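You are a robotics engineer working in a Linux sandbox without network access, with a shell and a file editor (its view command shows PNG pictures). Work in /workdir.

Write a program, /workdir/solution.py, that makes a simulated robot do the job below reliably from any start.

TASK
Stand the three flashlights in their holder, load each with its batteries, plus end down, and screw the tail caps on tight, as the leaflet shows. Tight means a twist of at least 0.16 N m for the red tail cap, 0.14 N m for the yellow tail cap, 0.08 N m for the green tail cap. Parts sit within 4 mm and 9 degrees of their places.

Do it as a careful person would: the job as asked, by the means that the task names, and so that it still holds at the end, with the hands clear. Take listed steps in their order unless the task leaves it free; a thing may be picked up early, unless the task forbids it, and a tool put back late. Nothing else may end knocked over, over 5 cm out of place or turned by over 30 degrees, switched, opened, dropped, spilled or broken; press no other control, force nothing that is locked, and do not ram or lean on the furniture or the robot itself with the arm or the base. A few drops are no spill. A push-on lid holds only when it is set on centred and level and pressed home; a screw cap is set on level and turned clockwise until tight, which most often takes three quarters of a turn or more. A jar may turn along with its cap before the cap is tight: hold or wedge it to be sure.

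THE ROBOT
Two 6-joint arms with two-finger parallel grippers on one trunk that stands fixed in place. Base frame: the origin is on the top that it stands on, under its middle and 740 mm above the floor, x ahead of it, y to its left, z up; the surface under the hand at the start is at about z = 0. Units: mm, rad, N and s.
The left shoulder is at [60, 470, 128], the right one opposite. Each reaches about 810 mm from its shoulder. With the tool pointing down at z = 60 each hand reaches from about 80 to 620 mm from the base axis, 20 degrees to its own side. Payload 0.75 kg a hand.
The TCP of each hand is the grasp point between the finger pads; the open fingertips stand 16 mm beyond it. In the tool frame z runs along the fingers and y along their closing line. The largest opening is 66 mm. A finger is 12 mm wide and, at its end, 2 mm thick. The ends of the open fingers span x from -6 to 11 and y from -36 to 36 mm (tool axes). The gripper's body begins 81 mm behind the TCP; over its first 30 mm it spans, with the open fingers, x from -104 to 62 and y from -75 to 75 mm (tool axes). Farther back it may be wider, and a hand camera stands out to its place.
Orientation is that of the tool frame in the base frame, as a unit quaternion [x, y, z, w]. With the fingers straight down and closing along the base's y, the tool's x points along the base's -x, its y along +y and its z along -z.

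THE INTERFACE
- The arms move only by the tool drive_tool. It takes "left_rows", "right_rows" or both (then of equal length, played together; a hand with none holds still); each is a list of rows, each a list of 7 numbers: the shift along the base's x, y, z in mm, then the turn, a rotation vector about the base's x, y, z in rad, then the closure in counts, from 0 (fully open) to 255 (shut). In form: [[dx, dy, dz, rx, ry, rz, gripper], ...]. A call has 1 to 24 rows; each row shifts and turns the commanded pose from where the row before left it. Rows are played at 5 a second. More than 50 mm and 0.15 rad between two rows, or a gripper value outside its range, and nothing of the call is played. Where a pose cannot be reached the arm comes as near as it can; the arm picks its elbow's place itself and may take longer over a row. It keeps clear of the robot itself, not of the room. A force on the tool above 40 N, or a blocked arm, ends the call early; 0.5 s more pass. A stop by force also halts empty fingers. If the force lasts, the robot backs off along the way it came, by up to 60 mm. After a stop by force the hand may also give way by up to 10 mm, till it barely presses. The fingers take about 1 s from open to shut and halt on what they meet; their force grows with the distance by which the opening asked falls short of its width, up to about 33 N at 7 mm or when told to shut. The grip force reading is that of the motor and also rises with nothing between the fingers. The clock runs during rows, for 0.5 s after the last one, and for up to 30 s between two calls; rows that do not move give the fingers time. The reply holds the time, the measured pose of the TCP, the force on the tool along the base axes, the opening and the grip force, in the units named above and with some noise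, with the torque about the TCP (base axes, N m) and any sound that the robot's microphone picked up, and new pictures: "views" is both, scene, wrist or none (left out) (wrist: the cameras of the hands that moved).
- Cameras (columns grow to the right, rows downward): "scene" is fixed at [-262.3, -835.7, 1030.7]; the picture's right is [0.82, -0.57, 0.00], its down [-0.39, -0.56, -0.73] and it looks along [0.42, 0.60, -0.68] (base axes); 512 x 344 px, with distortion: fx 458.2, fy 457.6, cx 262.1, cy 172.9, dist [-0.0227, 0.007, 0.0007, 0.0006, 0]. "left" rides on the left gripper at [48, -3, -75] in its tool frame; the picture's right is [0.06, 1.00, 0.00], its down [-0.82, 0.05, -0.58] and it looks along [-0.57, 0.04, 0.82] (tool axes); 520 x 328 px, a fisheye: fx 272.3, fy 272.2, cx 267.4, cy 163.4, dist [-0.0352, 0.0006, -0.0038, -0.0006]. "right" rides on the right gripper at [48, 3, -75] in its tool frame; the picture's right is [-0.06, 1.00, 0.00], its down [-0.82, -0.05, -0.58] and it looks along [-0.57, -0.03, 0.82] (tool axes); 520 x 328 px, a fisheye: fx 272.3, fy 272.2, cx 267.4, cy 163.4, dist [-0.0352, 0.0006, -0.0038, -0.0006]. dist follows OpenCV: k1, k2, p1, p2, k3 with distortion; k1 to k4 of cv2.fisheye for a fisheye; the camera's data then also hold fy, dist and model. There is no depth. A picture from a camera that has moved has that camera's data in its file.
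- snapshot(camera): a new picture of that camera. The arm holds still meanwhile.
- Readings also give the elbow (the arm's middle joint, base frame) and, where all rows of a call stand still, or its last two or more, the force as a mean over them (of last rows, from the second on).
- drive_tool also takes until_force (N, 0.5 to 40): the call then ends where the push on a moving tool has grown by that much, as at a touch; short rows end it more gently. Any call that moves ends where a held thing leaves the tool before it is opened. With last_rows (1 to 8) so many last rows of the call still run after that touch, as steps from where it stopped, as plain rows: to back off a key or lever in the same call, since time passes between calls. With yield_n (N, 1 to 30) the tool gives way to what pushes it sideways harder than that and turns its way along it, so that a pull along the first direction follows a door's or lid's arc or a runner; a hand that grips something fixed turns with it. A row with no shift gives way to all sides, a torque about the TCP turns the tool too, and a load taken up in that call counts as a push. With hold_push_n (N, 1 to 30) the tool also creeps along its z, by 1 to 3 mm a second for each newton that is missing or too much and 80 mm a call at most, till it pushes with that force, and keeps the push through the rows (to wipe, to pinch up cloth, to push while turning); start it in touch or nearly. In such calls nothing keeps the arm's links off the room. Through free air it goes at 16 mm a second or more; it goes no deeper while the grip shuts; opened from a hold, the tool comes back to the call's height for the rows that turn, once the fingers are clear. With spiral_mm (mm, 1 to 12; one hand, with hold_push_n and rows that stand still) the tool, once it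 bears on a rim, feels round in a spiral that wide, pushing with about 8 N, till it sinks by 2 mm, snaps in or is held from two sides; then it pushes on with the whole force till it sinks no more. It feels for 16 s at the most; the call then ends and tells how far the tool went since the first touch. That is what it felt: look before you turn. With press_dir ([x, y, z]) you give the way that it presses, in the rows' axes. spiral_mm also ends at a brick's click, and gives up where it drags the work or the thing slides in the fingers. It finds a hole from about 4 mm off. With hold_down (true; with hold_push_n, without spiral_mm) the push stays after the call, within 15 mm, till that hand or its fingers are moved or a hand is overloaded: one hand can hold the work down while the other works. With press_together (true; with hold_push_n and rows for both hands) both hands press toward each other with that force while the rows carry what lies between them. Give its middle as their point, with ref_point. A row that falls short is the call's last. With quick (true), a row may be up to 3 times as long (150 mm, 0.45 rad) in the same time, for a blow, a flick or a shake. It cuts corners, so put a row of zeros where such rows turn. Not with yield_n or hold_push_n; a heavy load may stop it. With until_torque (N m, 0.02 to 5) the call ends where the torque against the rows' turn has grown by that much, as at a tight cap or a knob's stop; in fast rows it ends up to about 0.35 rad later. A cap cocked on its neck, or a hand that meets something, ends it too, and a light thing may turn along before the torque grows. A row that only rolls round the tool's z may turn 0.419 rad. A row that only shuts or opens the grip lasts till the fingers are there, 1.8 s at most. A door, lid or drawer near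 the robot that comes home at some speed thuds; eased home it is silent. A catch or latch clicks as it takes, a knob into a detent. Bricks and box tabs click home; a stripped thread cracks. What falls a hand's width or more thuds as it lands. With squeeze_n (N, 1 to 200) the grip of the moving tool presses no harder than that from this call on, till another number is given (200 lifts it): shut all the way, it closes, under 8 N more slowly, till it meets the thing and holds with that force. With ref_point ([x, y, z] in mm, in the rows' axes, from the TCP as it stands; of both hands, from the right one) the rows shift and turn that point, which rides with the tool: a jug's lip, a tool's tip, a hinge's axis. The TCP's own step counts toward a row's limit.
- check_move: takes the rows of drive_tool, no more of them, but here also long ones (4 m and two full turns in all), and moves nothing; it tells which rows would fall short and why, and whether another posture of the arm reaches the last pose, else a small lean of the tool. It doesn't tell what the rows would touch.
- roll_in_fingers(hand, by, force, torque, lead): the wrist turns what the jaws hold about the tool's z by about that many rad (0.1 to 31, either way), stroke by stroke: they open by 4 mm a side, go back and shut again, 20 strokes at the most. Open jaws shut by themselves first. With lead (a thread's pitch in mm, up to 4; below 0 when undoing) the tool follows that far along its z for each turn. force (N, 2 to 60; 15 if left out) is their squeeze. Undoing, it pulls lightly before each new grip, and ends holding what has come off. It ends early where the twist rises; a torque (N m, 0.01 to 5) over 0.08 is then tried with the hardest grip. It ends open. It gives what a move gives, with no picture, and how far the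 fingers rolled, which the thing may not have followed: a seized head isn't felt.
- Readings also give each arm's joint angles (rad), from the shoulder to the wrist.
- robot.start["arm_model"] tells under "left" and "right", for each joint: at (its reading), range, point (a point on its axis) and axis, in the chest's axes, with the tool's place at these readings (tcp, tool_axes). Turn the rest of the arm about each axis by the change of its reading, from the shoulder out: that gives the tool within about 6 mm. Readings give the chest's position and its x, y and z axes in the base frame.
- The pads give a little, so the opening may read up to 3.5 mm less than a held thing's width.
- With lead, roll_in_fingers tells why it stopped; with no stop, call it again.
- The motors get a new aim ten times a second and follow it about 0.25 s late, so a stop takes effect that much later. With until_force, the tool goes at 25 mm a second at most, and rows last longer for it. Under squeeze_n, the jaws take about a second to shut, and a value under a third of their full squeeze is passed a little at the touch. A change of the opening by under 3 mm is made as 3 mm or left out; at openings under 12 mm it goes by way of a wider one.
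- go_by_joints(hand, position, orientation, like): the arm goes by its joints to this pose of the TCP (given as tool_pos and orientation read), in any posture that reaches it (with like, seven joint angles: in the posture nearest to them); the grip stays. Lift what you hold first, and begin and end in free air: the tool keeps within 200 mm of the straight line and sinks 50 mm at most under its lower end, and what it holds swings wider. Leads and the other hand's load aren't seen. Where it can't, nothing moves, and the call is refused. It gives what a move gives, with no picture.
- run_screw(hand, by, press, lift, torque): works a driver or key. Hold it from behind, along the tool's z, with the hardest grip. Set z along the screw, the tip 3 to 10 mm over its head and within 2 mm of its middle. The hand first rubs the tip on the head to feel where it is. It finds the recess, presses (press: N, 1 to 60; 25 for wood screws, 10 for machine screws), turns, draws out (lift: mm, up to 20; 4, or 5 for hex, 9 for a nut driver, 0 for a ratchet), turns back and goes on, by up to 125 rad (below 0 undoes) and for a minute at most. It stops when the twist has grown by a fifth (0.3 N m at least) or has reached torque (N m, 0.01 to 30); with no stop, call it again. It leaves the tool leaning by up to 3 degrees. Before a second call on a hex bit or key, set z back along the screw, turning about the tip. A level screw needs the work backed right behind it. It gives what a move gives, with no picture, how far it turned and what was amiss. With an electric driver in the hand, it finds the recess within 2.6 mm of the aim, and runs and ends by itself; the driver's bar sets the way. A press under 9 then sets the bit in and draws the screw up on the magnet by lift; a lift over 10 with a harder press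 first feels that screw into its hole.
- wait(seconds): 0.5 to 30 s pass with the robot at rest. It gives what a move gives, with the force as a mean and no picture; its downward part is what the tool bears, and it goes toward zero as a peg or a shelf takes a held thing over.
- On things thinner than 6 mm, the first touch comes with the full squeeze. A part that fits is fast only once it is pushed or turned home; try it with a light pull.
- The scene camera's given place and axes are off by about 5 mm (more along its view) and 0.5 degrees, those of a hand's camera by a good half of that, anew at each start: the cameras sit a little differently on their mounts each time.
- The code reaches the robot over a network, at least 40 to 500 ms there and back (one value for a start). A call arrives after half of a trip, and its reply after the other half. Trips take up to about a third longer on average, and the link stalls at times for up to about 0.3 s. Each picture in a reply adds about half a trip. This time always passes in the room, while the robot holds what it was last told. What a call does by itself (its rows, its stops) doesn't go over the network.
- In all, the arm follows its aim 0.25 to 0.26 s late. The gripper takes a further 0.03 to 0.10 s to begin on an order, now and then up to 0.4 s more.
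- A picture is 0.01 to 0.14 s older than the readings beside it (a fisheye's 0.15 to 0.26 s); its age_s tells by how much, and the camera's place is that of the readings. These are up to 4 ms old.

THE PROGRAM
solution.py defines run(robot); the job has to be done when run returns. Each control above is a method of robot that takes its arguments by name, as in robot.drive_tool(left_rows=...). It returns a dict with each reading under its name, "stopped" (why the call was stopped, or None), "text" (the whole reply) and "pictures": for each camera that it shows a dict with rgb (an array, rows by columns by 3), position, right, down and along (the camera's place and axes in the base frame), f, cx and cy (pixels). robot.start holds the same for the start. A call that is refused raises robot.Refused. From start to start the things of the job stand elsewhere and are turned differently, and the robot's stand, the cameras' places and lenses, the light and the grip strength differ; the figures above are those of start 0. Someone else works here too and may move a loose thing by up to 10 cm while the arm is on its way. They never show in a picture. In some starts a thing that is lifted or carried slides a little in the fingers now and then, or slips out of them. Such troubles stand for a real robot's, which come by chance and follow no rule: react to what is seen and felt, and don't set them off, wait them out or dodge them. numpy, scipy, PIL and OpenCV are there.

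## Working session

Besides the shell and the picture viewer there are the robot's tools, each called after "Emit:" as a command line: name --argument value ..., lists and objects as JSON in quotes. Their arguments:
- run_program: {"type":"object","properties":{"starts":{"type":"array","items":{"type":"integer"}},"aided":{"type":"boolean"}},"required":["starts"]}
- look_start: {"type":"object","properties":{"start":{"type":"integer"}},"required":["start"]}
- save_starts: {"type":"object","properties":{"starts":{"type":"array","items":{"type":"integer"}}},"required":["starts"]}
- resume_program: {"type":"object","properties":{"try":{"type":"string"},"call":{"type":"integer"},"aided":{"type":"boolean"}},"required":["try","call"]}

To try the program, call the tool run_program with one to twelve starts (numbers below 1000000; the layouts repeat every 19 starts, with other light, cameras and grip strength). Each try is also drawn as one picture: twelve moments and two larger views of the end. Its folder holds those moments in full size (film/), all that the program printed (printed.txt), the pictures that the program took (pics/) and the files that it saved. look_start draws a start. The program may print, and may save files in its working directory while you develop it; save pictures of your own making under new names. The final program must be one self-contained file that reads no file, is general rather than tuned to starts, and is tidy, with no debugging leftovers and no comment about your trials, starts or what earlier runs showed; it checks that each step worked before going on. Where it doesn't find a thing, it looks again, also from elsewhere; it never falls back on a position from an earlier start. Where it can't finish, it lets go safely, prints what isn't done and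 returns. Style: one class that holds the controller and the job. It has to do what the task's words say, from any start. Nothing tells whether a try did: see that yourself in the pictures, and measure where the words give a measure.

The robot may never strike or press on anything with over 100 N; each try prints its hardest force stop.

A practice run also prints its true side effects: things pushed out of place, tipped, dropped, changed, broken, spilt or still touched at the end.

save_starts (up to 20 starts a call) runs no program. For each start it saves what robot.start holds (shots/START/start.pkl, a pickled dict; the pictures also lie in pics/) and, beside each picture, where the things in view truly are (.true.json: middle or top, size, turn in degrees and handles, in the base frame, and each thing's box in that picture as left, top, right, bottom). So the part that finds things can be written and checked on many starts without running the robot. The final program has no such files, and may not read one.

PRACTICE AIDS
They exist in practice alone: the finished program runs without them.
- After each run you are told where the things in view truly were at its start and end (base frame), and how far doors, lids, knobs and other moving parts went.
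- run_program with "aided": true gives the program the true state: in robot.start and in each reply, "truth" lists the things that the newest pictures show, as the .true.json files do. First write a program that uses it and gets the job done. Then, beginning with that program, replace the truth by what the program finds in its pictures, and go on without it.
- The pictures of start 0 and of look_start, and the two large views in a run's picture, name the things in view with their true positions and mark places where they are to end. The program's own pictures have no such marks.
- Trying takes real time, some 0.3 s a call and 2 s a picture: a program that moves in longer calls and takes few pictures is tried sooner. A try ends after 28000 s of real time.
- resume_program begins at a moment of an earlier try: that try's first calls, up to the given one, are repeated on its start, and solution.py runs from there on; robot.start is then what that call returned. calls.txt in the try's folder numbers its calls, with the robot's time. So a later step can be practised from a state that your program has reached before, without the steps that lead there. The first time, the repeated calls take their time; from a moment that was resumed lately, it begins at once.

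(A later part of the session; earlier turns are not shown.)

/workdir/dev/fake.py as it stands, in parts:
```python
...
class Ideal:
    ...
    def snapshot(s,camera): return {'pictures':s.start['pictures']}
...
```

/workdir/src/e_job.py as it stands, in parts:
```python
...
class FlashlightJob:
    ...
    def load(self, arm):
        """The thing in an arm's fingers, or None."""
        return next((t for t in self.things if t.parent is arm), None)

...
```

```bash
cd /workdir; cat src/c_arm.py
```

```text
# ---------------------------------------------------------------- arms and free space

def chain(hand, q):
    """Elbow, wrist, tool point, and the axes of base, forearm and tool, for one or many postures."""
    q = np.asarray(q, float)
    base = turn(2, q[..., 0])
    elbow = SHOULDER[hand] + base @ turn(1, q[..., 1]) @ UPPER_ARM
    forearm = base @ turn(1, q[..., 1] + q[..., 2] - np.pi / 2) @ turn(0, q[..., 3])
    wrist = elbow + FOREARM * forearm[..., 0]
    tool = forearm @ turn(1, q[..., 4]) @ turn(0, q[..., 5]) @ TOOL_AXES
    return Bag(elbow=elbow, wrist=wrist, tcp=wrist + HAND * tool[..., 2], base=base, forearm=forearm, tool=tool)


def forward(hand, q):
    links = chain(hand, q)
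    return frame(links.tool, links.tcp)


def backward(hand, T, slack=0.0):
    """The elbow-up posture that puts the tool at T, or None."""
    w = T[:3, 3] - HAND * T[:3, 2] - SHOULDER[hand]
    out, far, upper = np.hypot(w[0], w[1]), np.linalg.norm(w), np.linalg.norm(UPPER_ARM)
    if not 60 < far < upper + FOREARM:
        return None
    lean = np.arctan2(out, w[2]) - np.arccos((upper**2 + far**2 - FOREARM**2) / (2 * upper * far))
    pitch = np.arctan2(upper * np.cos(lean) - w[2], out - upper * np.sin(lean))
    swing, lift = np.arctan2(w[1], w[0]), lean - np.arctan2(UPPER_ARM[0], UPPER_ARM[2])
    M = (turn(2, swing) @ turn(1, pitch)).T @ T[:3, :3] @ TOOL_AXES.T
    q = np.array([swing, lift, pitch - lift + np.pi / 2, np.arctan2(M[1, 0], -M[2, 0]),
                  np.arccos(np.clip(M[0, 0], -1, 1)), np.arctan2(M[0, 1], M[0, 2])])
    return q if np.all(q > Q_LOW - slack) and np.all(q < Q_HIGH + slack) else None


def joint_motions(hand, q):
    """The small motion (shift, turn) in the base frame that each joint gives the tool, as columns."""
    links = chain(hand, q)
    axes = np.array([UP, links.base[:, 1], links.base[:, 1], links.forearm[:, 0], links.forearm[:, 1], links.tool[:, 2]])
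    points = np.array([SHOULDER[hand], SHOULDER[hand], links.elbow, links.wrist, links.wrist, links.wrist])
    return np.vstack([np.cross(points, axes).T, axes.T])


def aim(heading, tilt=0.0, roll=0.0):
    """Tool axes with the fingers leaning by tilt toward heading; at roll 0 the camera is behind them."""
    return turn(2, heading) @ turn(1, np.pi / 2 - tilt) @ turn(0, roll) @ TOOL_AXES


def viewpoint(point, distance, heading, tilt, roll=0.0):
    """The tool pose whose camera sees a point at this distance, just beyond the fingertips."""
    R = aim(heading, tilt, roll)
    return frame(R, point - R @ (EYE + distance * SIGHT))


def in_view(tool, point):
    """Whether the camera of a hand at this pose has a point in its picture."""
    x, y, z = apply(inverse(tool), point) - EYE
    return -1.8 * z < x < -0.05 * z and abs(y) < z


def hand_balls(opening):
    """Balls (x, y, z, radius) in the tool frame that cover the gripper."""
    finger = [(0, 14, 2), (8, 14, 2), (-2, 4, 4.5), (8, 4, 4.5), (-5, -12, 8), (10, -12, 8), (-11, -30, 11),
              (2, -30, 11), (16, -30, 11), (-19, -52, 14), (2, -52, 14), (24, -52, 14), (-14, -72, 13), (19, -72, 13)]
    balls = [(x, side * (opening / 2 + 0.85 * r), z, r) for x, z, r in finger for side in (-1, 1)]
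    balls += [(x, y, -95, 17) for x in (-14, 14) for y in (-60, -30, 0, 30, 60)]
    return np.array(balls + [(45, -14, -96, 19), (45, 14, -96, 19), (46, 0, -77, 12), (-80, 0, -104, 31),
                             (-45, 0, -120, 24), (0, 0, -130, 38), (0, 0, -165, 35), (0, 0, -200, 37)], float)


def load_balls(thing, pose):
    """Balls that cover a part which has this pose in the tool frame."""
    r, length = thing.radius, thing.length
    balls = [(0, 0, z, min(r, length / 2)) for z in np.linspace(min(r, length / 2), max(length - r, length / 2), 6)]
    balls += [((r - 5) * np.cos(a), (r - 5) * np.sin(a), z, 5) for a in circle(6) for z in (5, length - 5)]
    balls = np.array(balls)
    return np.column_stack([apply(pose, balls[:, :3]), balls[:, 3]])


def arm_balls(hand, q, on_tool):
    """Middles (postures, balls, 3) and radii of the balls of a hand and its arm."""
    links = chain(hand, np.atleast_2d(q))
    t = np.linspace(0, 1, 8, endpoint=False)[:, None]
    fore = links.elbow[:, None] + t * (links.wrist - links.elbow)[:, None]
    upper = links.elbow[:, None] + t[1:5] * (SHOULDER[hand] - links.elbow)[:, None]
    tool = links.tcp[:, None] + on_tool[:, :3] @ links.tool.transpose(0, 2, 1)
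    return np.concatenate([tool, fore, upper], 1), np.concatenate([on_tool[:, 3], [36] * 8, [48] * 4])


def map_points():
    """The middles of the map's squares, on the table."""
    return MAP_LOW + MAP_STEP * np.moveaxis(np.indices((*MAP_SHAPE[:2], 1)), 0, -1)[:, :, 0]


def distance_field(heights):
    """The signed distance from whatever stands on the map's squares with these heights."""
    for shoulder in SHOULDER.values():
        heights = heights * (np.linalg.norm((map_points() - shoulder)[..., :2], axis=-1) > 130)
    full = np.arange(MAP_SHAPE[2]) * MAP_STEP < heights[..., None]
    return MAP_STEP * (ndimage.distance_transform_edt(~full) - ndimage.distance_transform_edt(full) + full - 0.5)


def gaps(P, world):
    """The distance of points from the nearest thing of the world."""
    cell = np.moveaxis((P - MAP_LOW) / MAP_STEP, -1, 0)
    gap = ndimage.map_coordinates(world.field, cell, order=1, mode="nearest")
    gap = np.minimum(gap + np.maximum(cell[2] - MAP_SHAPE[2] + 1, 0) * MAP_STEP, P[..., 2] - world.floor)
    for T, half in world.blocks:
        local = np.abs(apply(inverse(T), P))
        d = (local if len(half) == 3 else np.stack([np.hypot(local[..., 0], local[..., 1]), local[..., 2]], -1)) - half
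        gap = np.minimum(gap, np.linalg.norm(np.maximum(d, 0), axis=-1) + np.minimum(d.max(-1), 0))
    B = world.balls[:, :3]
    squares = (P**2).sum(-1)[..., None] - 2 * P @ B.T + (B**2).sum(1)
    return np.minimum(gap, (np.sqrt(np.maximum(squares, 0)) - world.balls[:, 3]).min(-1))


def clearance(hand, q, on_tool, world):
    """For each posture and each ball of the arm, its gap to the world and to the arm's own column."""
    P, radius = arm_balls(hand, q, on_tool)
    gap, count = gaps(P, world), len(on_tool)
    column = np.clip(P[:, :count], SHOULDER[hand] * [1, 1, 0], SHOULDER[hand] + 60 * UP)
    gap[:, :count] = np.minimum(gap[:, :count], np.linalg.norm(P[:, :count] - column, axis=-1) - 68)
    return gap - radius


def find_path(hand, start, goal, on_tool, world, rng, upright=None):
    """Postures from start to goal that keep clear of the world, or None.

    Where upright is given, that direction of the tool frame keeps pointing about upward.
    """
    ends = np.array([start, goal])
    end_gap = clearance(hand, ends, on_tool, world)
    lifts = np.array([[0, -a, -b, 0, a + b, 0] for a in (0.1, 0.2, 0.35, 0.55, 0.8) for b in a * np.array([-0.6, 0, 0.6])])

    def fine(q, margin):
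        away = np.linalg.norm((q[:, None] - ends) * Q_WEIGHT, axis=2)
        needed = np.minimum(margin, (end_gap - 1.5 + 0.15 * away[..., None]).min(1))
        good = (clearance(hand, q, on_tool, world) >= needed).all(1)
        return good if upright is None else good & (chain(hand, q).tool[:, 2] @ upright > 0.8)

    def free(a, b, margin):
        return fine(np.linspace(a, b, 2 + int(np.linalg.norm((b - a) * Q_WEIGHT) / 14)), margin).all()

    for margin, count, spread in ((36, 160, 0.8), (26, 260, 1.0), (17, 400, 1.3), (10, 500, 1.3)):
        if free(start, goal, margin):
            return ends
        t = np.clip(rng.uniform(-0.25, 1.25, (3 * count, 1)), 0, 1)
        noise = rng.normal(size=(3 * count, 6)) * [0.25, 0.3, 0.3, 0.1, 0.15, 0.4] - [0, 0.2, 0, 0, 0, 0]
        noise *= spread * rng.uniform(0.1, 1.3, (3 * count, 1))
        noise[:, 4] -= (noise[:, 1] + noise[:, 2]) * rng.uniform(0.3 if upright is None else 0.8, 1, 3 * count)
        nodes = np.clip(np.vstack([*(ends[:, None] + lifts), start + t * (goal - start) + noise]), Q_LOW, Q_HIGH)
        nodes = np.vstack([ends, nodes[fine(nodes, margin)][:count]])
        cost = np.linalg.norm((nodes[:, None] - nodes) * Q_WEIGHT, axis=2)
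        cost, checked = cost + cost**2 / 1500 + 30, set()
        for _ in range(250):
            before = dijkstra(cost, indices=0, return_predecessors=True)[1]
            route = [1]
            while route[-1] > 0:
                route.append(before[route[-1]])
            if route[-1] < 0:
                break
            for a, b in zip(route, route[1:]):
                if (a, b) not in checked and not free(nodes[a], nodes[b], margin):
                    cost[a, b] = cost[b, a] = 0
                    cost[[a, b]] *= 1.15
                    cost[:, [a, b]] *= 1.15
                    break
                checked.add((a, b))
            else:
                path, rest = [start], list(nodes[route[-2::-1]])
                while rest:
                    k = next(k for k in range(len(rest) - 1, -1, -1) if k == 0 or free(path[-1], rest[k], margin))
                    path, rest = path + [rest[k]], rest[k + 1:]
    return None


def easing(steps):
    """Shares of a way, one for each row, that cover it in rows of 1 / steps at most and end gently."""
    n = np.arange(int(np.ceil(steps)) + 3)
    speed = np.minimum(np.minimum((n + 1) / 2, 1), 0.12 * 2.2**np.minimum(n[::-1], 4))
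    return np.cumsum(speed) / speed.sum()


def pace(hand, corners, step):
    """Postures along a path, one for each row, at most step mm apart and slower at its corners."""
    rows = []
    for a, b in zip(corners, corners[1:]):
        fine = np.linspace(a, b, 60)
        links = chain(hand, fine)
        turned = np.linalg.norm(np.diff(links.tool, axis=0), axis=(1, 2)) / np.sqrt(2)
        moved = np.maximum(np.linalg.norm(np.diff(links.tcp, axis=0), axis=1), np.abs(b - a).max() / 59 * 200)
        way = np.concatenate([[0], np.cumsum(np.maximum(moved / step, turned / (step * 0.003)) + 1e-9)])
        t = np.interp(easing(way[-1]) * way[-1], way, np.linspace(0, 1, 60))
        rows += list(a + t[:, None] * (b - a))
    return rows


def grasp_pose(thing, tilt, roll=0.0):
    """The tool's pose in a thing's frame, the fingers leaning by tilt from the way that it goes in."""
    if thing.kind == "light":
        height, pad = thing.length - 32 if tilt < 0.7 else max(thing.length / 2, 78), 6.0 if tilt > 0.7 else 10.0
    elif thing.kind == "cap":
        height, pad = 13.0, 10.0
    else:
        above_rails = REST_LIFT + thing.radius - RAIL_TOP - 1.4
        height, pad = 0.22 * thing.length + 17, max(9, 16 - (above_rails - 5 * abs(np.cos(tilt))) / max(np.sin(tilt), 0.8))
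    R = aim(0, tilt, roll)
    return frame(R, UP * height - R @ [0 if thing.kind == "cap" and tilt == 0 else 4, 0, pad])


def grip_width(thing):
    return 2 * (thing.kit.tube if thing.kind == "light" else thing.radius)


def open_width(thing):
    return min(grip_width(thing) + (17 if thing.kind == "cell" else 24), FULL_OPENING)


def backed_off(thing, T, distance):
    """The tool's pose at a distance from its grasp T: back along the fingers from a flashlight, else straight above."""
    return T @ shift(0, 0, -distance) if thing.kind == "light" else shift(0, 0, distance) @ T


def rate(hand, ways, on_tool, world):
    """For each way (a few tool poses), how awkward it is for the arm; infinite if impossible."""
    costs, body, heights = np.full(len(ways), np.inf), on_tool[on_tool[:, 2] < -50], np.array(ways)[..., 2, :]
    above_table = (heights[..., :3] @ body[:, :3].T + heights[..., 3:] > body[:, 3]).all((1, 2))
    postures = [[backward(hand, T) for T in way] if fine else [None] for way, fine in zip(ways, above_table)]
    reached = [n for n, some in enumerate(postures) if all(q is not None for q in some)]
    if reached:
        q = np.array([postures[n] for n in reached])
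        gap = clearance(hand, q.reshape(-1, 6), on_tool, Bag(**{**vars(world), "floor": -12.0})).reshape(len(q), -1)
        crowded = np.sort(ramp(gap, 35, 0)**3, axis=1)[:, -6:].sum(1)
        limits = (ramp(np.minimum(q - Q_LOW, Q_HIGH - q) / [0.3, 0.2, 0.25, 0.5, 0.5, 0.5], 1, 0)**2).sum(2).max(1)
        twisted = np.ptp(q, axis=1).max(1)**2 + 0.05 * q[:, 0, 5]**2 + 0.1 * q[:, 0, 3]**2
        costs[reached] = np.where(gap.min(1) > 2.5, crowded + 2 * limits + twisted, np.inf)
    return costs
```

```bash
cd /workdir; sed -n 268,336p src/e_job.py; echo ------; cat dev/rec.py | head -150
```

```text
                 for z in np.arange(height, 0, -5.0) for lean in ((0,) if self.load(arm) else (0, 0.08, 0.16, 0.25))]
        goal = next((T for T in goals if backward(arm.hand, T) is not None), None)
        if goal is not None:
            self.glide(arm, goal, step, learn=False)

    # ------------------------------------------------------------ seeing

    def snap(self, arm):
        view = read_picture(self.robot.snapshot(camera=arm.hand)["pictures"][arm.hand], arm.camera.gains)
        other = self.other(arm)
        P, radius = arm_balls(other.hand, self.posture(other), self.on_tool(other))
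        view.arm, view.q, view.screens = arm, arm.q, np.vstack([POLE, np.column_stack([P[0], radius])])
        view.clear = clear_of_fingers(view, arm.camera.pose, self.opening(arm))
        balls = hand_balls(self.opening(other))
        P = apply(inverse(self.pose(arm.camera)) @ self.pose(other), balls[:, :3])
        for point, uv, radius in zip(P, project(view.lens, P), balls[:, 3]):
            if point[2] > 50:
                cv2.circle(view.clear, tuple(uv.astype(int).tolist()), int(1.5 + view.lens.f[0] * radius / np.linalg.norm(point)), 0, -1)
        return view

    def bodies(self, view, skip=None):
        """The known things with their poses in a picture's camera, its arm being where it took it."""
        self.set_joints(view.arm, view.q)
        into = inverse(self.pose(view.arm.camera))
        return [(t, into @ self.pose(t)) for t in self.known() if t is not skip]

    def measure(self, view, thing, extra=0.0):
        """Fits a thing to a picture near its expected pose, with some extra covariance; or None."""
        others = self.bodies(view, thing)
        T, H = self.relative(thing, view.arm.camera)
        spread = H @ self.cov @ H.T + extra + np.diag([1e-2] * 3 + [1e-6] * 3)
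        result = fit(view, lambda pose: contour(view, thing, pose, others), T,
                     1.5 * spread + picture_doubt(thing, T, UP * thing.length / 2))
        if result is None or result.count < 12:
            return result and Bag(support=0.0, surprise=0.0)
        damp = np.linalg.inv(np.eye(6) + result.info @ picture_doubt(thing, T, result.edge.points[result.borne].mean(0)))
        info, pull = damp @ result.info, damp @ result.pull
        push = np.linalg.solve(np.eye(6) + info @ spread, pull)
        return Bag(H=H, info=info, pull=pull, support=result.support, surprise=push @ spread @ push, edge=result.edge)

    def track(self, view, thing, wanted):
        """Follows a thing in a picture: True if it is seen, False if it is gone, None if that can't be told.

        A wanted thing may have moved a little; any other serves as a landmark only where it fits well.
        """
        first = self.measure(view, thing)
        if first is None:
            return None
        if wanted and (first.support < 0.65 or first.surprise > 25):
            extra = self.looseness(thing)
            second = self.measure(view, thing, extra)
            if second and second.surprise < 16 and second.support > max(0.55, first.support + 0.2 * (first.surprise < 25) - 0.05):
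                self.cov[thing.slot, thing.slot] += extra
                self.correct(second.H, second.info, second.pull)
                return True
        if first.support > (0.48 if wanted else 0.6) and first.surprise < (25 if wanted else 16):
            self.correct(first.H, first.info, first.pull)
            return True
        share = self.share(view, thing, 0.6)
        return False if share is not None and share < 0.15 else None

    def share(self, view, thing, least=0.0):
        """How much of a thing's colour a picture shows where it should be; None if that place is hidden."""
        others = self.bodies(view, thing)
        ray = np.linspace(self.pose(view.arm.camera)[:3, 3], middle(thing, self.pose(thing)), 30)[:, None]
        if (np.linalg.norm(ray - view.screens[:, :3], axis=2) < view.screens[:, 3] + 30).any():
            return None
        return colour_share(view, thing, self.relative(thing, view.arm.camera)[0], others, least)

------
import pickle, time, traceback
np.set_printoptions(suppress=True,linewidth=200,precision=1)
class Rec:
    def __init__(s,robot): s.r=robot; s.start=robot.start; s.Refused=robot.Refused; s.log=[('start',{},robot.start)]
    def __getattr__(s,n):
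        def f(**k):
            r=getattr(s.r,n)(**k); s.log.append((n,k,r)); return r
        return f
    def save(s): pickle.dump(s.log,open('log.pkl','wb'))
def tname(t): return {'D':'d cell','C':'c cell','AA':'penlight cell'}[t.kit.cell] if t.kind=='cell' else 'flashlight holder' if t.kind=='holder' else t.name
def short(t): return f"{t.name[0]}{t.kind[0] if t.kind!='cell' else t.name[-1]}"
class Dev(FlashlightJob):
    n=0; notes=[]; goal=None; lines=[]; moves=''; last_truth={}
    def say(s,*a): s.lines.append(' '.join(map(str,a)))
    def order(s,c,**k):
        r=super().order(c,**k)
        if r.get('stopped') or 'heard' in r['text'] or c!='drive_tool' or 'out of reach' in r['text'] or 'leant' in r['text']: s.say('  STOP',len(s.robot.log)-1,c,r.get('stopped'),'|',[x for x in r['text'].split('\n') if 'heard' in x or 'out of reach' in x or 'leant' in x])
        return r
    def measure(s,view,thing,extra=0.0):
        r=super().measure(view,thing,extra)
        if r: s.notes.append((thing,f"{short(thing)}{'+' if np.ndim(extra) else ''}{r.support:.2f}/{r.surprise:.0f}"))
        return r
    def true(s,t):
        c=middle(t,s.pose(t)); L=[x for x in s.robot.log[-1][2].get('truth',[]) if x['name']==tname(t)]
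        return min(L,key=lambda x:np.linalg.norm(c-x['centre'])) if L else None
    def glide(s,arm,goal,step=6.0,tip=np.zeros(3),**k):
        r=super().glide(arm,goal,step,tip,**k); s.moves+='g%.1f,%.1f '%s.miss(arm,goal,tip); return r
    def trim(s,arm,goal,tip,*a):
        r=super().trim(arm,goal,tip,*a); s.moves+='t%.1f,%.1f '%s.miss(arm,goal,tip); return r
    def follow(s,v,wanted=()):
        s.notes=[]; arm=v.arm
        try: return super().follow(v,wanted)
        finally:
            s.n+=1; f=2; im=cv2.resize(v.picture['rgb'],None,fx=f,fy=f,interpolation=cv2.INTER_CUBIC)
            for t,T in s.bodies(v):
                if t.kind=='cell' and t.done: continue
                for u in contour(v,t,T,s.bodies(v,t)).uv: cv2.circle(im,tuple(np.round(((u+0.5)*f-0.5)*16).astype(int)),12,(0,255,255),-1,cv2.LINE_AA,4)
            cv2.putText(im,str(s.n),(10,640),0,1.2,(255,255,255),2); cv2.imwrite(f'o{s.n:03d}.jpg',im[...,::-1])
            txt=''; W=[w for w in wanted if s.is_known(w)]
            if len(W)==2:
                a,b=W if W[0].parent in s.arms else W[::-1]; T,H=s.relative(a,b); R=s.pose(b)[:3,:3]
                seat=np.array([a.kit.socket,SOCKET_Y,PLATE_TOP]) if b is s.holder else UP*(a.kit or b.kit).height
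                txt=f'tip {R@(T[:3,3]-seat)} sd {np.sqrt(np.diag(H@s.cov@H.T))[:3]} lean {(R@T[:3,2])[:2]*57.3}'
                ta,tb=s.true(a),s.true(b)
                if ta and tb: txt+=f" err {middle(a,s.pose(a))-middle(b,s.pose(b))-np.subtract(ta['centre'],tb['centre'])} tilt {ta['tilt']}"
            elif len(W)==1:
                a=W[0]; T=s.relative(a,arm)[0]; txt=f'in tool {T[:3,3]} op {s.opening(arm)}'; ta=s.true(a)
                if ta: txt+=f" err {middle(a,s.pose(a))-ta['centre']} tilt {ta['tilt']}"
            s.say(f' {s.n} c{len(s.robot.log)-1} {arm.hand[0]}',' '.join(txt.split()),' '.join(x for t,x in s.notes if any(t is w for w in wanted)),'<',s.moves,'#',' '.join(x for t,x in s.notes if not any(t is w for w in wanted))); s.moves=''
    def forget(s,t): s.say('FORGET',t.name); super().forget(t)
    def pick(s,arm,t,g): s.say('PICK',t.name,arm.hand,round(s.reading['time'])); super().pick(arm,t,g)
    def watch_across(s,arm,p,b):
        r=super().watch_across(arm,p,b); d=p-s.pose(arm.camera)[:3,3]; s.moves+='w%d,%.0f,%.2f '%(r,np.linalg.norm(d),abs(unit(d[:2])@unit(b[:2]))); return r
    def relax(s,arm): super().relax(arm); s.moves+='rlx '
    def line_up(s,arm,t,g): s.say('LINE',t.name); return super().line_up(arm,t,g)
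    def twist(s,arm):
        r=super().twist(arm); qc=backward(arm.hand,arm.command,0.5); s.tw+=' %.3f/%.3f/%.2f'%(arm.q[5],qc[5]-arm.q[5] if qc is not None else 9,r); return r
    tw=''
    def tr(s,tag,arm,cap):
        h=arm.hand; r=s.reading; a,b,c=s.true(cap),s.true(s.light_of(cap.kit)),s.true(s.holder)
        s.say('   TRUE',tag,'%.2f'%cap.turned,a and (a['centre'],a['yaw'],a['tilt']),b and (b['centre'][2],b['yaw'],b['tilt']),c and (c['centre'][:2],c['yaw']),'F',r[h+'_contact_force'],'op',r[h+'_opening'],'TW',s.tw); s.tw=''
    def regrip(s,arm,cap,way): s.tr('stroke',arm,cap); super().regrip(arm,cap,way); s.tr('regrip',arm,cap)
    def tighten(s,arm,cap): s.tr('bound',arm,cap); r=super().tighten(arm,cap); s.tr('tight %s'%r,arm,cap); return r
    def refit(s,v,t): r=super().refit(v,t); s.say('REFIT',t.name,r); return r
    def carry_out(s,step,t):
        if t.done: return
        super().carry_out(step,t); s.checkpoint('s_'+short(t)+t.kind[0])
    def note(s,t): print(round(s.reading['time']),t); s.say('MISHAP',t)
    def dump(s): open('notes.txt','w').write('\n'.join(s.lines)+'\n'); s.robot.save()
    def checkpoint(s,name):
        pickle.dump(flatten({k:v for k,v in vars(s).items() if k not in('robot','notes','note')}),open(name+'.pkl','wb')); s.say('CHECK',name,len(s.robot.log)-1)

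def flatten(state):
    """plain-data copy of the job's state (Bags become numbered dicts)"""
    table=[]; ids={}
    def go(x):
        if isinstance(x,Bag):
            if any(x is k for k in KITS): return ('KIT',KITS.index(x))
            if id(x) not in ids: ids[id(x)]=len(table); table.append(None); table[ids[id(x)]]={k:go(v) for k,v in vars(x).items()}
            return ('BAG',ids[id(x)])
        if isinstance(x,list): return [go(v) for v in x]
        return x
    return {k:go(v) for k,v in state.items()},table
def restore(robot,path):
    state,table=pickle.load(open(path,'rb')); bags=[Bag() for _ in table]
    def go(x):
        if isinstance(x,tuple) and len(x)==2 and isinstance(x[0],str): return KITS[x[1]] if x[0]=='KIT' else bags[x[1]]
        if isinstance(x,list): return [go(v) for v in x]
        return x
    for b,d in zip(bags,table): vars(b).update({k:go(v) for k,v in d.items()})
    j=Dev.__new__(Dev); vars(j).update({k:go(v) for k,v in state.items()}); j.robot=Rec(robot); j.reading=robot.start; return j
_full,_rev=is_full,is_reversed
def is_full(view,light,T):
    uv=end_pixels(view,T,light.length-1,0.5*light.kit.bore)[1]; Dev.lines.append(f'FULL {light.name} {np.median(sample(view.like[PALE],uv)):.2f} {np.median(sample(view.rgb,uv),0)} cos {unit(apply(T,UP*light.length))@T[:3,2]:.2f}'); return _full(view,light,T)
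def is_reversed(view,cap,T):
    r=_rev(view,cap,T); Dev.lines.append(f'ENDS {cap.name} reversed {r}'); return r
```

```bash
cd /workdir; cat dev/calls.py; cat dev/ov.py; ls runs/028_start204 | head -20; cut -d'#' -f1 runs/028_start204/notes.txt | cut -c1-170 | tail -60
```

```text
import sys,pickle,os,numpy as np
src=''.join(open('/workdir/src/'+f).read() for f in sorted(os.listdir('/workdir/src')) if f.endswith('.py')); exec(src)
np.set_printoptions(suppress=True,linewidth=220,precision=1)
run,hand,a,b=sys.argv[1],sys.argv[2],int(sys.argv[3]),int(sys.argv[4])
L=pickle.load(open(f'/workdir/runs/{run}/log.pkl','rb'))
rd=lambda r:frame(Rotation.from_quat(r[hand+'_orientation']).as_matrix(),r[hand+'_tool_pos'])
cmd=forward(hand,backward(hand,rd(L[0][2]),1)+SAG)
I=lambda v:' '.join('%d'%round(x) for x in v)
for i,(n,k,r) in enumerate(L[:b+1]):
    for row in k.get(hand+'_rows',[]): cmd=frame(Rotation.from_rotvec(row[3:6]).as_matrix()@cmd[:3,:3],cmd[:3,3]+row[:3])
    if n=='go_by_joints' and k['hand']==hand: cmd=frame(Rotation.from_quat(k['orientation']).as_matrix(),k['position'])
    if i>=a and hand+'_rows' in k:
        T=rd(r); q=backward(hand,T,1); qc=backward(hand,cmd,1)
        print(i,len(k[hand+'_rows']),T[:3,3],'q',I(1000*q),'| lag',None if qc is None else I(1000*(qc-q)),'|',I(cmd[:3,3]-T[:3,3]),'| F',I(r[hand+'_contact_force']),'M',I(100*np.array(r[hand+'_moment'])),'op',r[hand+'_opening'],(r['stopped'] or '')[:60],[x[:150] for x in r['text'].split('\n') if 'reach' in x or 'heard' in x or 'leant' in x] or '')
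    if n!='snapshot' and n!='start' and hand+'_rows' in k:
        if r['stopped']: cmd=rd(r)
        elif hand+' hand out of reach' in r['text']: cmd=forward(hand,backward(hand,rd(r),1)+SAG)
import sys,cv2,numpy as np
run=sys.argv[1]; ims=[cv2.imread(f'/workdir/runs/{run}/o{int(n):03d}.jpg') for n in sys.argv[2:]]
cols=1 if len(ims)==1 else 2 if len(ims)<=6 else 3; f=1 if len(ims)<=2 else 0.8 if len(ims)<=4 else 0.62
ims=[cv2.resize(i,None,fx=f,fy=f,interpolation=cv2.INTER_AREA) for i in ims]
while len(ims)%cols: ims.append(ims[0]*0)
cv2.imwrite('/workdir/v/a.png',np.vstack([np.hstack(ims[i:i+cols]) for i in range(0,len(ims),cols)]))
calls.txt
film
film.png
log.pkl
notes.txt
o001.jpg
o002.jpg
o003.jpg
o004.jpg
o005.jpg
o006.jpg
o007.jpg
o008.jpg
o009.jpg
o010.jpg
o011.jpg
o012.jpg
o013.jpg
o014.jpg
o015.jpg
 205 c640 l tip [-0.8 0.5 7.9] sd [0.2 0.2 0.3] lean [0.2 0.1] yl0.63/1 yl+0.62/1 yc0.84/0 <  
 206 c642 r tip [-0.6 -0.1 -4.7] sd [0.2 0.3 0.5] lean [-0.2 -0. ] yl0.97/0 yc0.97/0 < g0.5,2.5  
 207 c643 l tip [-0.6 -0.1 -4.7] sd [0.2 0.2 0.3] lean [-0.3 -0. ] yl0.78/2 yc0.94/0 <  
   TRUE stroke 0.00 None None None F [5.4, 8.8, 4.5] op 40.0 TW 
 208 c646 r in tool [ 9.1 -0.6 21.1] op 57.2 yc0.95/1 < rlx  
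 209 c650 r in tool [-0.2 -1.5 10.5] op 57.2 yc0.88/1 < g1.3,-2.3 t0.9,-1.9  
 210 c652 r in tool [ 0.7 0.3 10.3] op 57.2 yc0.99/6 <  
   TRUE regrip 0.00 None None None F [7.2, 12.8, 3.8] op 39.0 TW 
   TRUE stroke 5.60 None None None F [2.7, 3.7, -3.4] op 39.0 TW  2.798/0.000/0.09
 211 c663 r in tool [ 2.5 -3.4 9.2] op 56.9 yc0.89/1 < g0.8,4.3 rlx  
 212 c666 r in tool [ 0.3 -0.3 11.9] op 56.9 yc0.80/1 < t2.7,3.3 t0.5,0.8  
   TRUE regrip 5.60 None None None F [8.2, 12.9, 8.7] op 39.8 TW 
   TRUE stroke 11.19 None None None F [-0.2, -0.9, -5.1] op 39.3 TW  2.799/0.001/0.04
 213 c677 r in tool [ 0.9 -0.1 19. ] op 57.2 yc0.79/2 < g0.8,4.8 rlx  
 214 c679 r in tool [-0. 0.5 12.5] op 57.2 yc0.84/2 < g0.6,0.7  
   TRUE regrip 11.19 None None None F [7.6, 12.7, 8.2] op 40.0 TW 
   TRUE stroke 16.77 None None None F [7.0, 11.3, 5.6] op 40.0 TW  2.798/-0.002/0.04
 215 c690 r in tool [ 1. 0.2 14.8] op 57.2 yc0.89/2 < g0.4,4.8 rlx  
   TRUE regrip 16.77 None None None F [7.3, 11.1, 8.1] op 39.5 TW 
  STOP 694 drive_tool stopped in row 5 (right hand): the torque grew by the amount asked; the commanded pose is now the measured one | []
   TRUE bound 18.95 None None None F [3.8, 4.0, 0.4] op 39.0 TW 
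   TRUE tight True 18.99 None None None F [4.3, 5.4, 4.5] op 39.0 TW  -0.623/0.015/0.00 -0.598/0.010/0.07 -0.592/0.023/0.11 -0.583/0.035/0.40 -0.580/0.032/0.38 -0.580/0.0
 216 c708 r in tool [ 7.2 0.9 67.3] op 65.0 yc0.15/1 yc+0.65/37 < g1.6,4.5 rlx g0.3,3.4  
REFIT yellow tail cap True
MISHAP the yellow tail cap does not stand upright
  STOP 713 go_by_joints None | []
 217 c715 r in tool [17.7 0.8 61.4] op 65.0 yc0.69/11 < rlx rlx g4.1,10.8  
 218 c716 r in tool [17.9 0.6 61.3] op 65.0 yc0.80/5 <  
 219 c719 r in tool [11.2 0.9 33.2] op 65.0 yc0.78/2 < g1.1,-5.0 g0.8,2.2  
   TRUE stroke 18.99 None None None F [5.7, 6.5, 13.0] op 40.3 TW 
 220 c727 r in tool [13.8 2.1 38.1] op 57.5 yc0.31/36 yc+0.51/50 < g0.2,-2.4 t0.7,-1.5 t0.4,-0.2 g2.8,21.9 rlx  
REFIT yellow tail cap False
MISHAP the yellow tail cap is not seen where it was expected
  STOP 730 drive_tool None | ['heard: thud']
 221 c733 r in tool [ 32.8 0.2 104.1] op 65.3 yc0.00/0 yc+0.14/2 < rlx rlx g1.2,-0.3  
REFIT yellow tail cap False
MISHAP the yellow tail cap is not seen where it was expected
 222 c737 r in tool [ 33.5 0.2 101.8] op 65.3 yc0.00/0 yc+0.14/3 < rlx rlx  
REFIT yellow tail cap False
MISHAP the yellow tail cap is not seen where it was expected
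 223 c741 r in tool [ 33.6 -0.3 106.4] op 65.3 yc0.00/0 yc+0.00/0 < rlx rlx  
REFIT yellow tail cap False
MISHAP the yellow tail cap is not seen where it was expected
CHECK s_ycc 743
 224 c745 r in tool [ 32.3 0.4 103.7] op 65.3 yc0.00/0 yc+0.15/0 < rlx rlx  
REFIT yellow tail cap False
MISHAP the yellow tail cap is not seen where it was expected
 225 c749 r in tool [ 35.2 -0.5 104.3] op 65.3 yc0.00/0 yc+0.00/0 < rlx rlx  
REFIT yellow tail cap False
MISHAP the yellow tail cap is not seen where it was expected
 226 c753 r in tool [ 33.2 -0.3 102.8] op 65.3 yc0.15/7 yc+0.21/2 < rlx rlx  
REFIT yellow tail cap False
MISHAP the yellow tail cap is not seen where it was expected
 227 c757 r in tool [ 31.6 0.4 104.4] op 65.3 yc0.00/0 yc+0.19/3 < rlx rlx  
REFIT yellow tail cap False
MISHAP the yellow tail cap is not seen where it was expected
 228 c761 r in tool [ 31.7 0.4 103.8] op 65.3 yc0.00/0 yc+0.17/1 < rlx rlx  
REFIT yellow tail cap False
MISHAP the yellow tail cap is not seen where it was expected
CHECK s_ycc 763
```

```bash
cd /workdir; python dev/calls.py 028_start204 right 685 712 | cut -c1-210; python dev/ov.py 028_start204 213 215 216 219
```

```text
685 3 [346.6 -37.3 207.7] q 1019 655 656 -90 1836 2798 | lag 0 -39 22 -1 -18 -2 | -1 -2 14 | F 7 11 6 M -23 2 2 op 40.0  
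686 2 [346.5 -37.1 207.8] q 1019 653 660 -89 1832 2798 | lag 0 -24 6 2 -6 -4 | -1 -1 11 | F 4 5 3 M -21 -19 -1 op 40.0  
687 2 [345.7 -37.6 210.1] q 1019 659 640 -87 1850 2798 | lag 0 -30 26 1 -25 -3 | 0 -1 8 | F -5 -8 -5 M 8 -15 0 op 57.2  
688 21 [345.4 -37.8 216.1] q 1020 662 614 -88 1868 -63 | lag 0 -33 52 1 -43 -11 | 0 0 2 | F -2 -4 -2 M 10 -9 -1 op 57.2  
689 20 [345.7 -36.6 209.7] q 1021 660 639 -89 1847 -2793 | lag -2 -32 26 3 -22 -13 | 0 -2 9 | F 4 5 3 M -17 9 1 op 57.2  
691 2 [345.5 -37.3 210.1] q 1021 662 636 -91 1853 -2800 | lag -2 -33 30 5 -28 -6 | 0 -1 8 | F -5 -8 -3 M 11 -24 -2 op 39.5  
692 7 [345.9 -37.3 209.6] q 1021 638 681 -92 1815 -2802 | lag -3 -39 32 5 -25 -5 | -1 -2 10 | F 7 11 8 M -25 4 -6 op 39.5  
693 19 [345.  -38.6 210.4] q 1022 635 682 -93 1821 -950 | lag -4 -37 34 7 -33 11 | 0 -1 9 | F -5 -10 -4 M 18 -8 23 op 39.0  
694 19 [344.8 -38.9 210. ] q 1022 633 688 -93 1818 -629 | lag -4 -35 30 7 -32 1558 | 0 -1 9 | F 4 4 0 M -18 15 -6 op 39.0 stopped in row 5 (right hand): the torque grew by the amount 
695 1 [344.8 -38.7 210. ] q 1022 634 686 -93 1820 -623 | lag 0 -1 3 0 -1 14 | 0 0 0 | F -4 -7 1 M 5 -19 2 op 39.0  
696 3 [344.8 -38.7 210. ] q 1022 637 681 -93 1824 -623 | lag 0 -4 7 0 -5 15 | 0 0 0 | F -3 -6 0 M 6 -22 2 op 39.0  
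697 1 [344.9 -38.7 210.1] q 1022 633 687 -94 1818 -599 | lag 0 -1 2 0 0 10 | 0 0 0 | F -5 -7 -1 M 19 -6 7 op 39.0  
698 3 [344.8 -38.6 210.1] q 1022 634 686 -94 1819 -598 | lag 0 -1 2 0 -1 10 | 0 0 0 | F -4 -7 -1 M 16 -4 8 op 39.0  
699 1 [344.7 -38.5 210.1] q 1022 637 680 -93 1824 -592 | lag -1 -4 8 0 -5 23 | 0 0 0 | F -6 -11 -4 M 17 -29 12 op 39.0  
700 3 [344.7 -38.6 210.2] q 1022 637 681 -93 1824 -592 | lag 0 -4 8 0 -5 23 | 0 0 0 | F -5 -10 -3 M 14 -27 13 op 39.0  
701 1 [344.8 -38.  210. ] q 1023 635 684 -94 1818 -584 | lag -1 -3 5 1 0 35 | 0 -1 0 | F 5 7 5 M -25 29 39 op 39.0  
702 3 [344.8 -37.7 209.9] q 1023 637 682 -94 1819 -583 | lag -2 -4 7 1 -1 35 | 0 -1 0 | F 5 6 6 M -26 24 37 op 39.0  
703 3 [344.8 -37.6 209.9] q 1023 634 686 -92 1815 -580 | lag -1 -2 3 -1 3 32 | 0 -1 0 | F 5 6 5 M -20 23 36 op 39.0  
704 3 [344.8 -37.5 209.9] q 1024 635 684 -94 1816 -580 | lag -2 -3 5 1 2 32 | 0 -1 0 | F 4 5 4 M -20 22 36 op 39.0  
705 2 [344.9 -36.9 209.9] q 1024 635 684 -93 1814 -588 | lag 0 -26 10 2 -8 4 | -1 -2 11 | F 6 10 1 M -30 17 -5 op 39.3  
706 2 [344.5 -36.2 209.1] q 1024 633 691 -89 1806 -591 | lag 0 -24 3 -2 0 7 | -1 -2 11 | F 6 12 2 M -19 12 -6 op 65.0  
707 10 [344.1 -35.1 262.3] q 1025 685 407 -93 1963 -596 | lag -2 -31 60 2 -33 12 | 0 -2 0 | F -5 -7 -5 M 17 -15 -1 op 65.0  
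710 2 [344.  -34.9 261.8] q 1024 676 427 -89 1950 -594 | lag 0 -37 37 1 -18 10 | -2 -3 9 | F 2 2 -1 M 9 -8 6 op 65.0  
711 10 [341.5 -37.9 316.7] q 1025 559 455 -85 1867 -593 | lag -1 -52 53 -2 -28 8 | -2 -6 11 | F 6 9 4 M -16 16 -1 op 65.0  
712 10 [356.4 -34.9 275.1] q 1015 512 693 -112 1697 4 | lag -8 -37 28 12 -18 11 | -1 -5 11 | F -1 -2 -4 M 13 -7 7 op 65.0  
```

View /workdir/v/a.png

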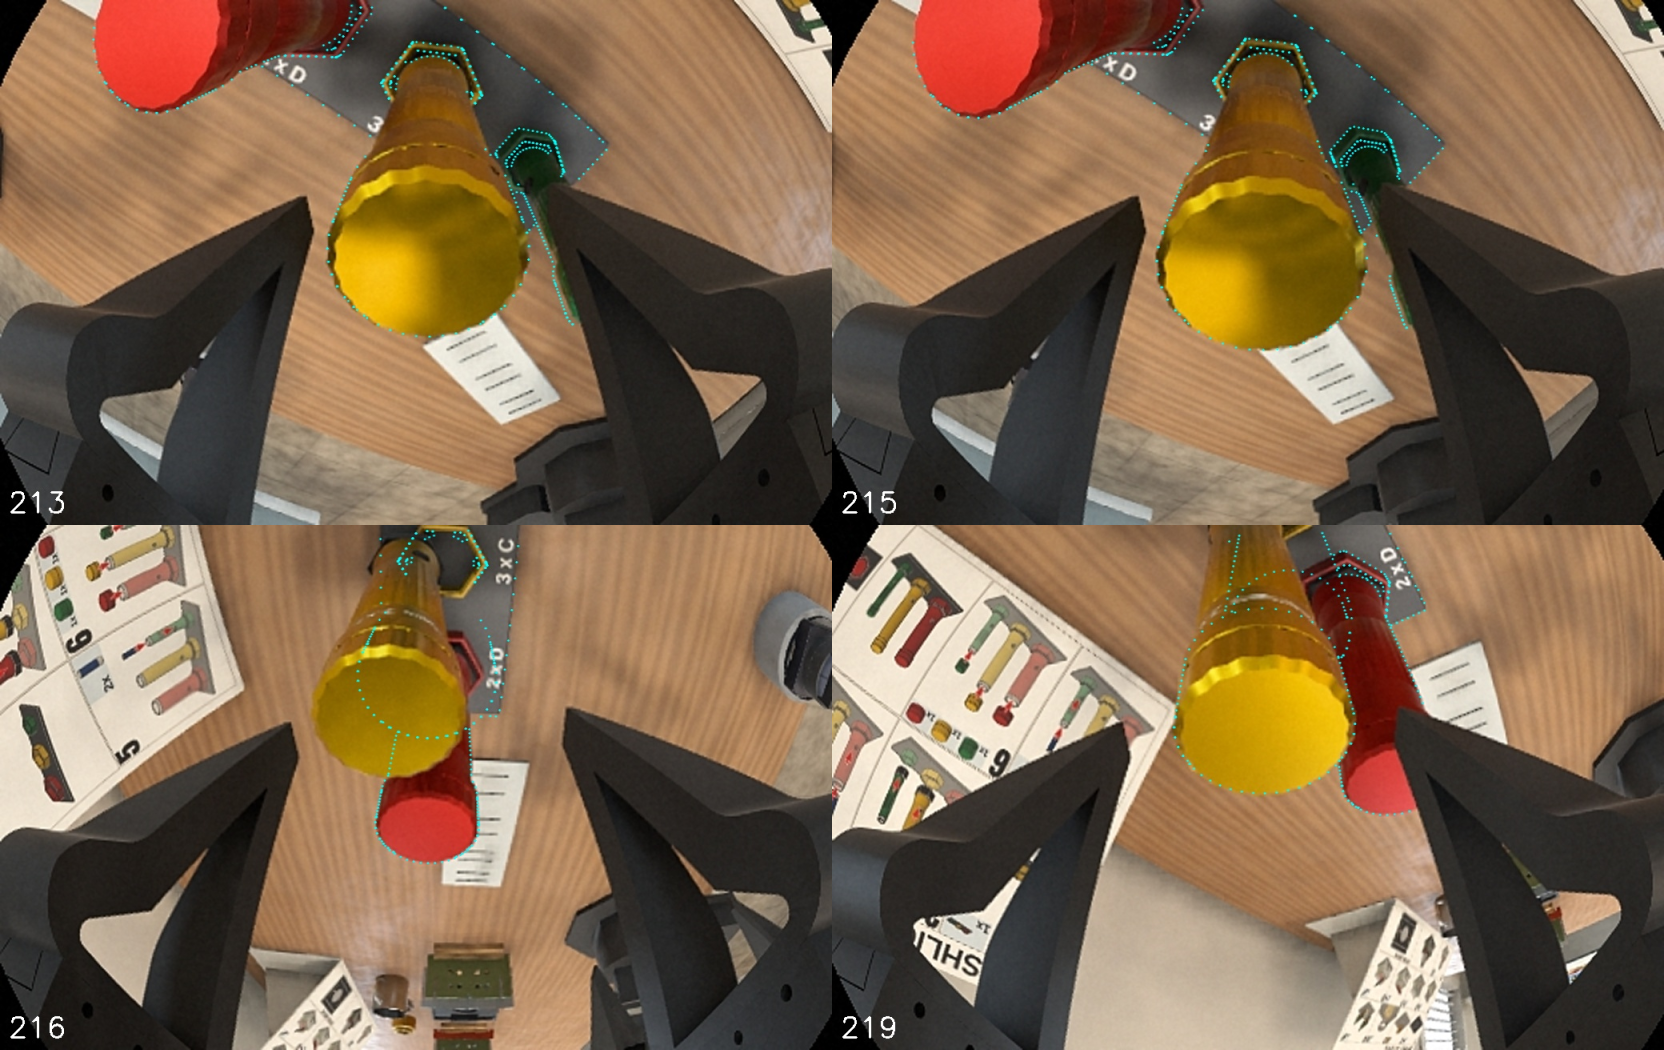

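```bash
cd /workdir; sed -n 690,712p runs/028_start204/calls.txt | cut -c1-200; ls dev; cat dev/build.py; cat dev/x6.py; cp solution.py /tmp/sol_dev028.py
```

```text
690 1328.4 s snapshot
691 1330.5 s drive_tool
692 1332.5 s drive_tool
693 1339.3 s drive_tool
694 1340.9 s drive_tool
695 1341.7 s drive_tool
696 1342.9 s drive_tool
697 1343.7 s drive_tool
698 1344.8 s drive_tool
699 1345.6 s drive_tool
700 1346.8 s drive_tool
701 1347.6 s drive_tool
702 1348.8 s drive_tool
703 1350.0 s drive_tool
704 1351.1 s drive_tool
705 1352.1 s drive_tool
706 1353.5 s drive_tool
707 1356.1 s drive_tool
708 1356.2 s snapshot
709 1360.0 s drive_tool
710 1361.0 s drive_tool
711 1363.6 s drive_tool
712 1366.2 s drive_tool
arm.py
base.py
bench.py
build.py
c1.py
c2.py
cal.pkl
calls.py
caps.py
cases_015_start2.pkl
cases_015_start7.pkl
cases_015_start9.pkl
cover.py
dv.py
e1.py
e2.py
e3.py
e4.py
e5.py
e6.py
e7.py
ed.py
f1.py
f2.py
f3.py
f4.py
fake.py
grab.py
h1.py
h2.py
h3.py
h4.py
h5.py
head.py
j1.py
j2.py
lay.py
lib.py
m1.py
m2.py
m3.py
m4.py
m5.py
m6.py
m7.py
m8.py
ov.py
plot.py
rec.py
rp.py
rq.py
rr.py
sheet.py
sl.py
surveys.pkl
sv.py
t1.py
t10.py
t2.py
t3.py
t4.py
t5.py
t6.py
t7.py
t8.py
t9.py
v1.py
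v2.py
v3.py
v4.py
vis.py
wb1.py
wb2.py
wb3.py
x1.py
x2.py
x3.py
x4.py
x5.py
x6.py
x7.py
x8.py
import sys,os
src=''.join(open('/workdir/src/'+f).read() for f in sorted(os.listdir('/workdir/src')) if f.endswith('.py'))
for f in sys.argv[1:]: src+='\n\n'+open('/workdir/dev/'+f).read()
open('/workdir/solution.py','w').write(src)
def run(robot):
    j=Dev(Rec(robot))
    try: j.work()
    finally: j.dump()
```

```bash
cd /workdir; cat > solution.py <<'E'
import pickle, numpy as np, cv2
def run(robot):
    L=pickle.load(open('/workdir/runs/028_start204/log.pkl','rb'))
    def show(tag,r):
        t=[(x['name'],x['centre'],x['yaw'],x['tilt']) for x in r.get('truth',[]) if 'yellow' in x['name'] or 'holder' in x['name']]
        print(tag,r['time'],r.get('right_tool_pos'),t)
    show('start',robot.snapshot(camera='scene'))
    for i in range(691,709):
        n,k,_=L[i]
        r=getattr(robot,n)(**k)
        if i in (692,693,694,700,702,704,705,706,707):
            r=robot.snapshot(camera='right'); show(i,r)
E
```

```text
(no output)
```

Emit:
resume_program --try "028_start204" --call 690 --aided true

```text
start 204: the program crashed; ended at 1329 s after 1 calls; force stops 0; side effects: none; picture: runs/029_start204/film.png
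truly, at the start (base frame, mm): flashlight holder middle [335.0, -31.0, 14.0], turned -94.0 degrees; red flashlight middle [463.0, -207.0, 84.0], turned 173.0 degrees; d cell middle [308.0, 245.0, 22.0], turned -94.0 degrees; d cell middle [303.0, 186.0, 22.0], turned -94.0 degrees; yellow flashlight middle [144.0, -68.0, 98.0], turned 118.0 degrees; c cell middle [161.0, -193.0, 18.0], turned -113.0 degrees; c cell middle [141.0, -241.0, 18.0], turned -113.0 degrees; c cell middle [121.0, -288.0, 18.0], turned -113.0 degrees; green flashlight middle [218.0, 74.0, 73.0], turned -81.0 degrees; penlight cell middle [314.0, 334.0, 12.0], turned -94.0 degrees; penlight cell middle [311.0, 294.0, 12.0], turned -94.0 degrees; red tail cap middle [448.0, -95.0, 12.0], turned -85.0 degrees; yellow tail cap middle [343.0, -257.0, 12.0], turned 40.0 degrees; green tail cap middle [453.0, -370.0, 12.0], turned -171.0 degrees; battery rest middle [308.0, 254.0, 4.0], turned -94.0 degrees; battery rest middle [141.0, -240.0, 4.0], turned -113.0 degrees
truly, at the end (base frame, mm): flashlight holder middle [335.0, -31.0, 14.0], turned -94.0 degrees; red flashlight middle [345.0, 53.0, 94.0], turned -156.0 degrees; d cell middle [345.0, 54.0, 85.0], turned 147.0 degrees; d cell middle [346.0, 53.0, 146.0], turned 141.0 degrees; yellow flashlight middle [339.0, -36.0, 108.0], turned -37.0 degrees; c cell middle [339.0, -35.0, 79.0], turned -89.0 degrees; green flashlight middle [333.0, -119.0, 83.0], turned -157.0 degrees; penlight cell middle [334.0, -118.0, 79.0], turned -123.0 degrees; penlight cell middle [334.0, -118.0, 129.0], turned -84.0 degrees; red tail cap middle [345.0, 53.0, 181.0], turned -53.0 degrees; yellow tail cap middle [339.0, -36.0, 209.0], turned 136.0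 degrees; green tail cap middle [333.0, -119.0, 160.0], turned -68.0 degrees; flashlight leaflet middle [634.0, -136.0, 133.0], turned -86.0 degrees; battery rest middle [308.0, 255.0, 4.0], turned -94.0 degrees; battery rest middle [140.0, -242.0, 4.0], turned -113.0 degrees
Traceback (most recent call last):
  File "solution.py", line 7, in run
    show('start',robot.snapshot(camera='scene'))
    ~~~~^^^^^^^^^^^^^^^^^^^^^^^^^^^^^^^^^^^^^^^^
  File "solution.py", line 6, in show
    print(tag,r['time'],r.get('right_tool_pos'),t)
              ~^^^^^^^^
KeyError: 'time'
```

```bash
cd /workdir; sed -i "s/r\['time'\]/r.get('time')/" solution.py
```

```text
(no output)
```

Emit:
resume_program --try "028_start204" --call 690 --aided true

```text
start 204: the program ran to its end; ended at 1354 s after 28 calls; force stops 0; side effects: none; picture: runs/030_start204/film.png
truly, at the start (base frame, mm): flashlight holder middle [335.0, -31.0, 14.0], turned -94.0 degrees; red flashlight middle [463.0, -207.0, 84.0], turned 173.0 degrees; d cell middle [308.0, 245.0, 22.0], turned -94.0 degrees; d cell middle [303.0, 186.0, 22.0], turned -94.0 degrees; yellow flashlight middle [144.0, -68.0, 98.0], turned 118.0 degrees; c cell middle [161.0, -193.0, 18.0], turned -113.0 degrees; c cell middle [141.0, -241.0, 18.0], turned -113.0 degrees; c cell middle [121.0, -288.0, 18.0], turned -113.0 degrees; green flashlight middle [218.0, 74.0, 73.0], turned -81.0 degrees; penlight cell middle [314.0, 334.0, 12.0], turned -94.0 degrees; penlight cell middle [311.0, 294.0, 12.0], turned -94.0 degrees; red tail cap middle [448.0, -95.0, 12.0], turned -85.0 degrees; yellow tail cap middle [343.0, -257.0, 12.0], turned 40.0 degrees; green tail cap middle [453.0, -370.0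, 12.0], turned -171.0 degrees; battery rest middle [308.0, 254.0, 4.0], turned -94.0 degrees; battery rest middle [141.0, -240.0, 4.0], turned -113.0 degrees
truly, at the end (base frame, mm): flashlight holder middle [335.0, -31.0, 14.0], turned -94.0 degrees; red flashlight middle [345.0, 53.0, 94.0], turned -156.0 degrees; yellow flashlight middle [475.0, 1.0, 27.0], turned -72.0 degrees; green flashlight middle [333.0, -119.0, 83.0], turned -157.0 degrees; red tail cap middle [345.0, 53.0, 181.0], turned -53.0 degrees; yellow tail cap middle [570.0, 36.0, 21.0], turned -112.0 degrees; green tail cap middle [333.0, -119.0, 160.0], turned -68.0 degrees; battery rest middle [308.0, 255.0, 4.0], turned -94.0 degrees; battery rest middle [140.0, -242.0, 4.0], turned -113.0 degrees; flashlight leaflet middle [684.0, -138.0, 133.0], turned -95.0 degrees
start None None [('flashlight holder', [335.0, -31.0, 14.0], -94.0, 0), ('yellow flashlight', [339.0, -36.0, 108.0], -37.0, 0), ('yellow tail cap', [339.0, -36.0, 209.0], 136.0, 0)]
692 None None [('flashlight holder', [335.0, -31.0, 14.0], -94.0, 0), ('yellow flashlight', [339.0, -36.0, 108.0], -36.0, 0), ('yellow tail cap', [339.0, -36.0, 209.0], 137.0, 0)]
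693 None None [('flashlight holder', [335.0, -31.0, 14.0], -94.0, 0), ('yellow flashlight', [339.0, -38.0, 109.0], -36.0, 1), ('yellow tail cap', [338.0, -39.0, 210.0], 33.0, 1)]
694 None None [('flashlight holder', [335.0, -31.0, 14.0], -94.0, 0), ('yellow flashlight', [338.0, -37.0, 108.0], -34.0, 1), ('yellow tail cap', [338.0, -38.0, 209.0], 21.0, 1)]
700 None None [('flashlight holder', [335.0, -31.0, 14.0], -94.0, 0), ('yellow flashlight', [338.0, -37.0, 108.0], -36.0, 1), ('yellow tail cap', [338.0, -39.0, 209.0], 19.0, 1)]
702 None None [('flashlight holder', [335.0, -31.0, 14.0], -94.0, 0), ('yellow flashlight', [338.0, -37.0, 108.0], -37.0, 1), ('yellow tail cap', [338.0, -39.0, 209.0], 18.0, 1)]
704 None None [('flashlight holder', [335.0, -31.0, 14.0], -94.0, 0), ('yellow flashlight', [338.0, -37.0, 108.0], -37.0, 1), ('yellow tail cap', [337.0, -39.0, 209.0], 18.0, 1)]
705 None None [('flashlight holder', [335.0, -31.0, 14.0], -94.0, 0), ('yellow flashlight', [338.0, -37.0, 108.0], -36.0, 1), ('yellow tail cap', [338.0, -38.0, 209.0], 19.0, 1)]
706 None None [('flashlight holder', [335.0, -31.0, 14.0], -94.0, 0), ('yellow flashlight', [344.0, -37.0, 110.0], -35.0, 3), ('yellow tail cap', [350.0, -38.0, 211.0], 20.0, 3)]
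707 None None [('flashlight holder', [335.0, -31.0, 14.0], -94.0, 0), ('yellow flashlight', [475.0, 1.0, 27.0], -72.0, 93), ('yellow tail cap', [570.0, 36.0, 21.0], -112.0, 93)]
```

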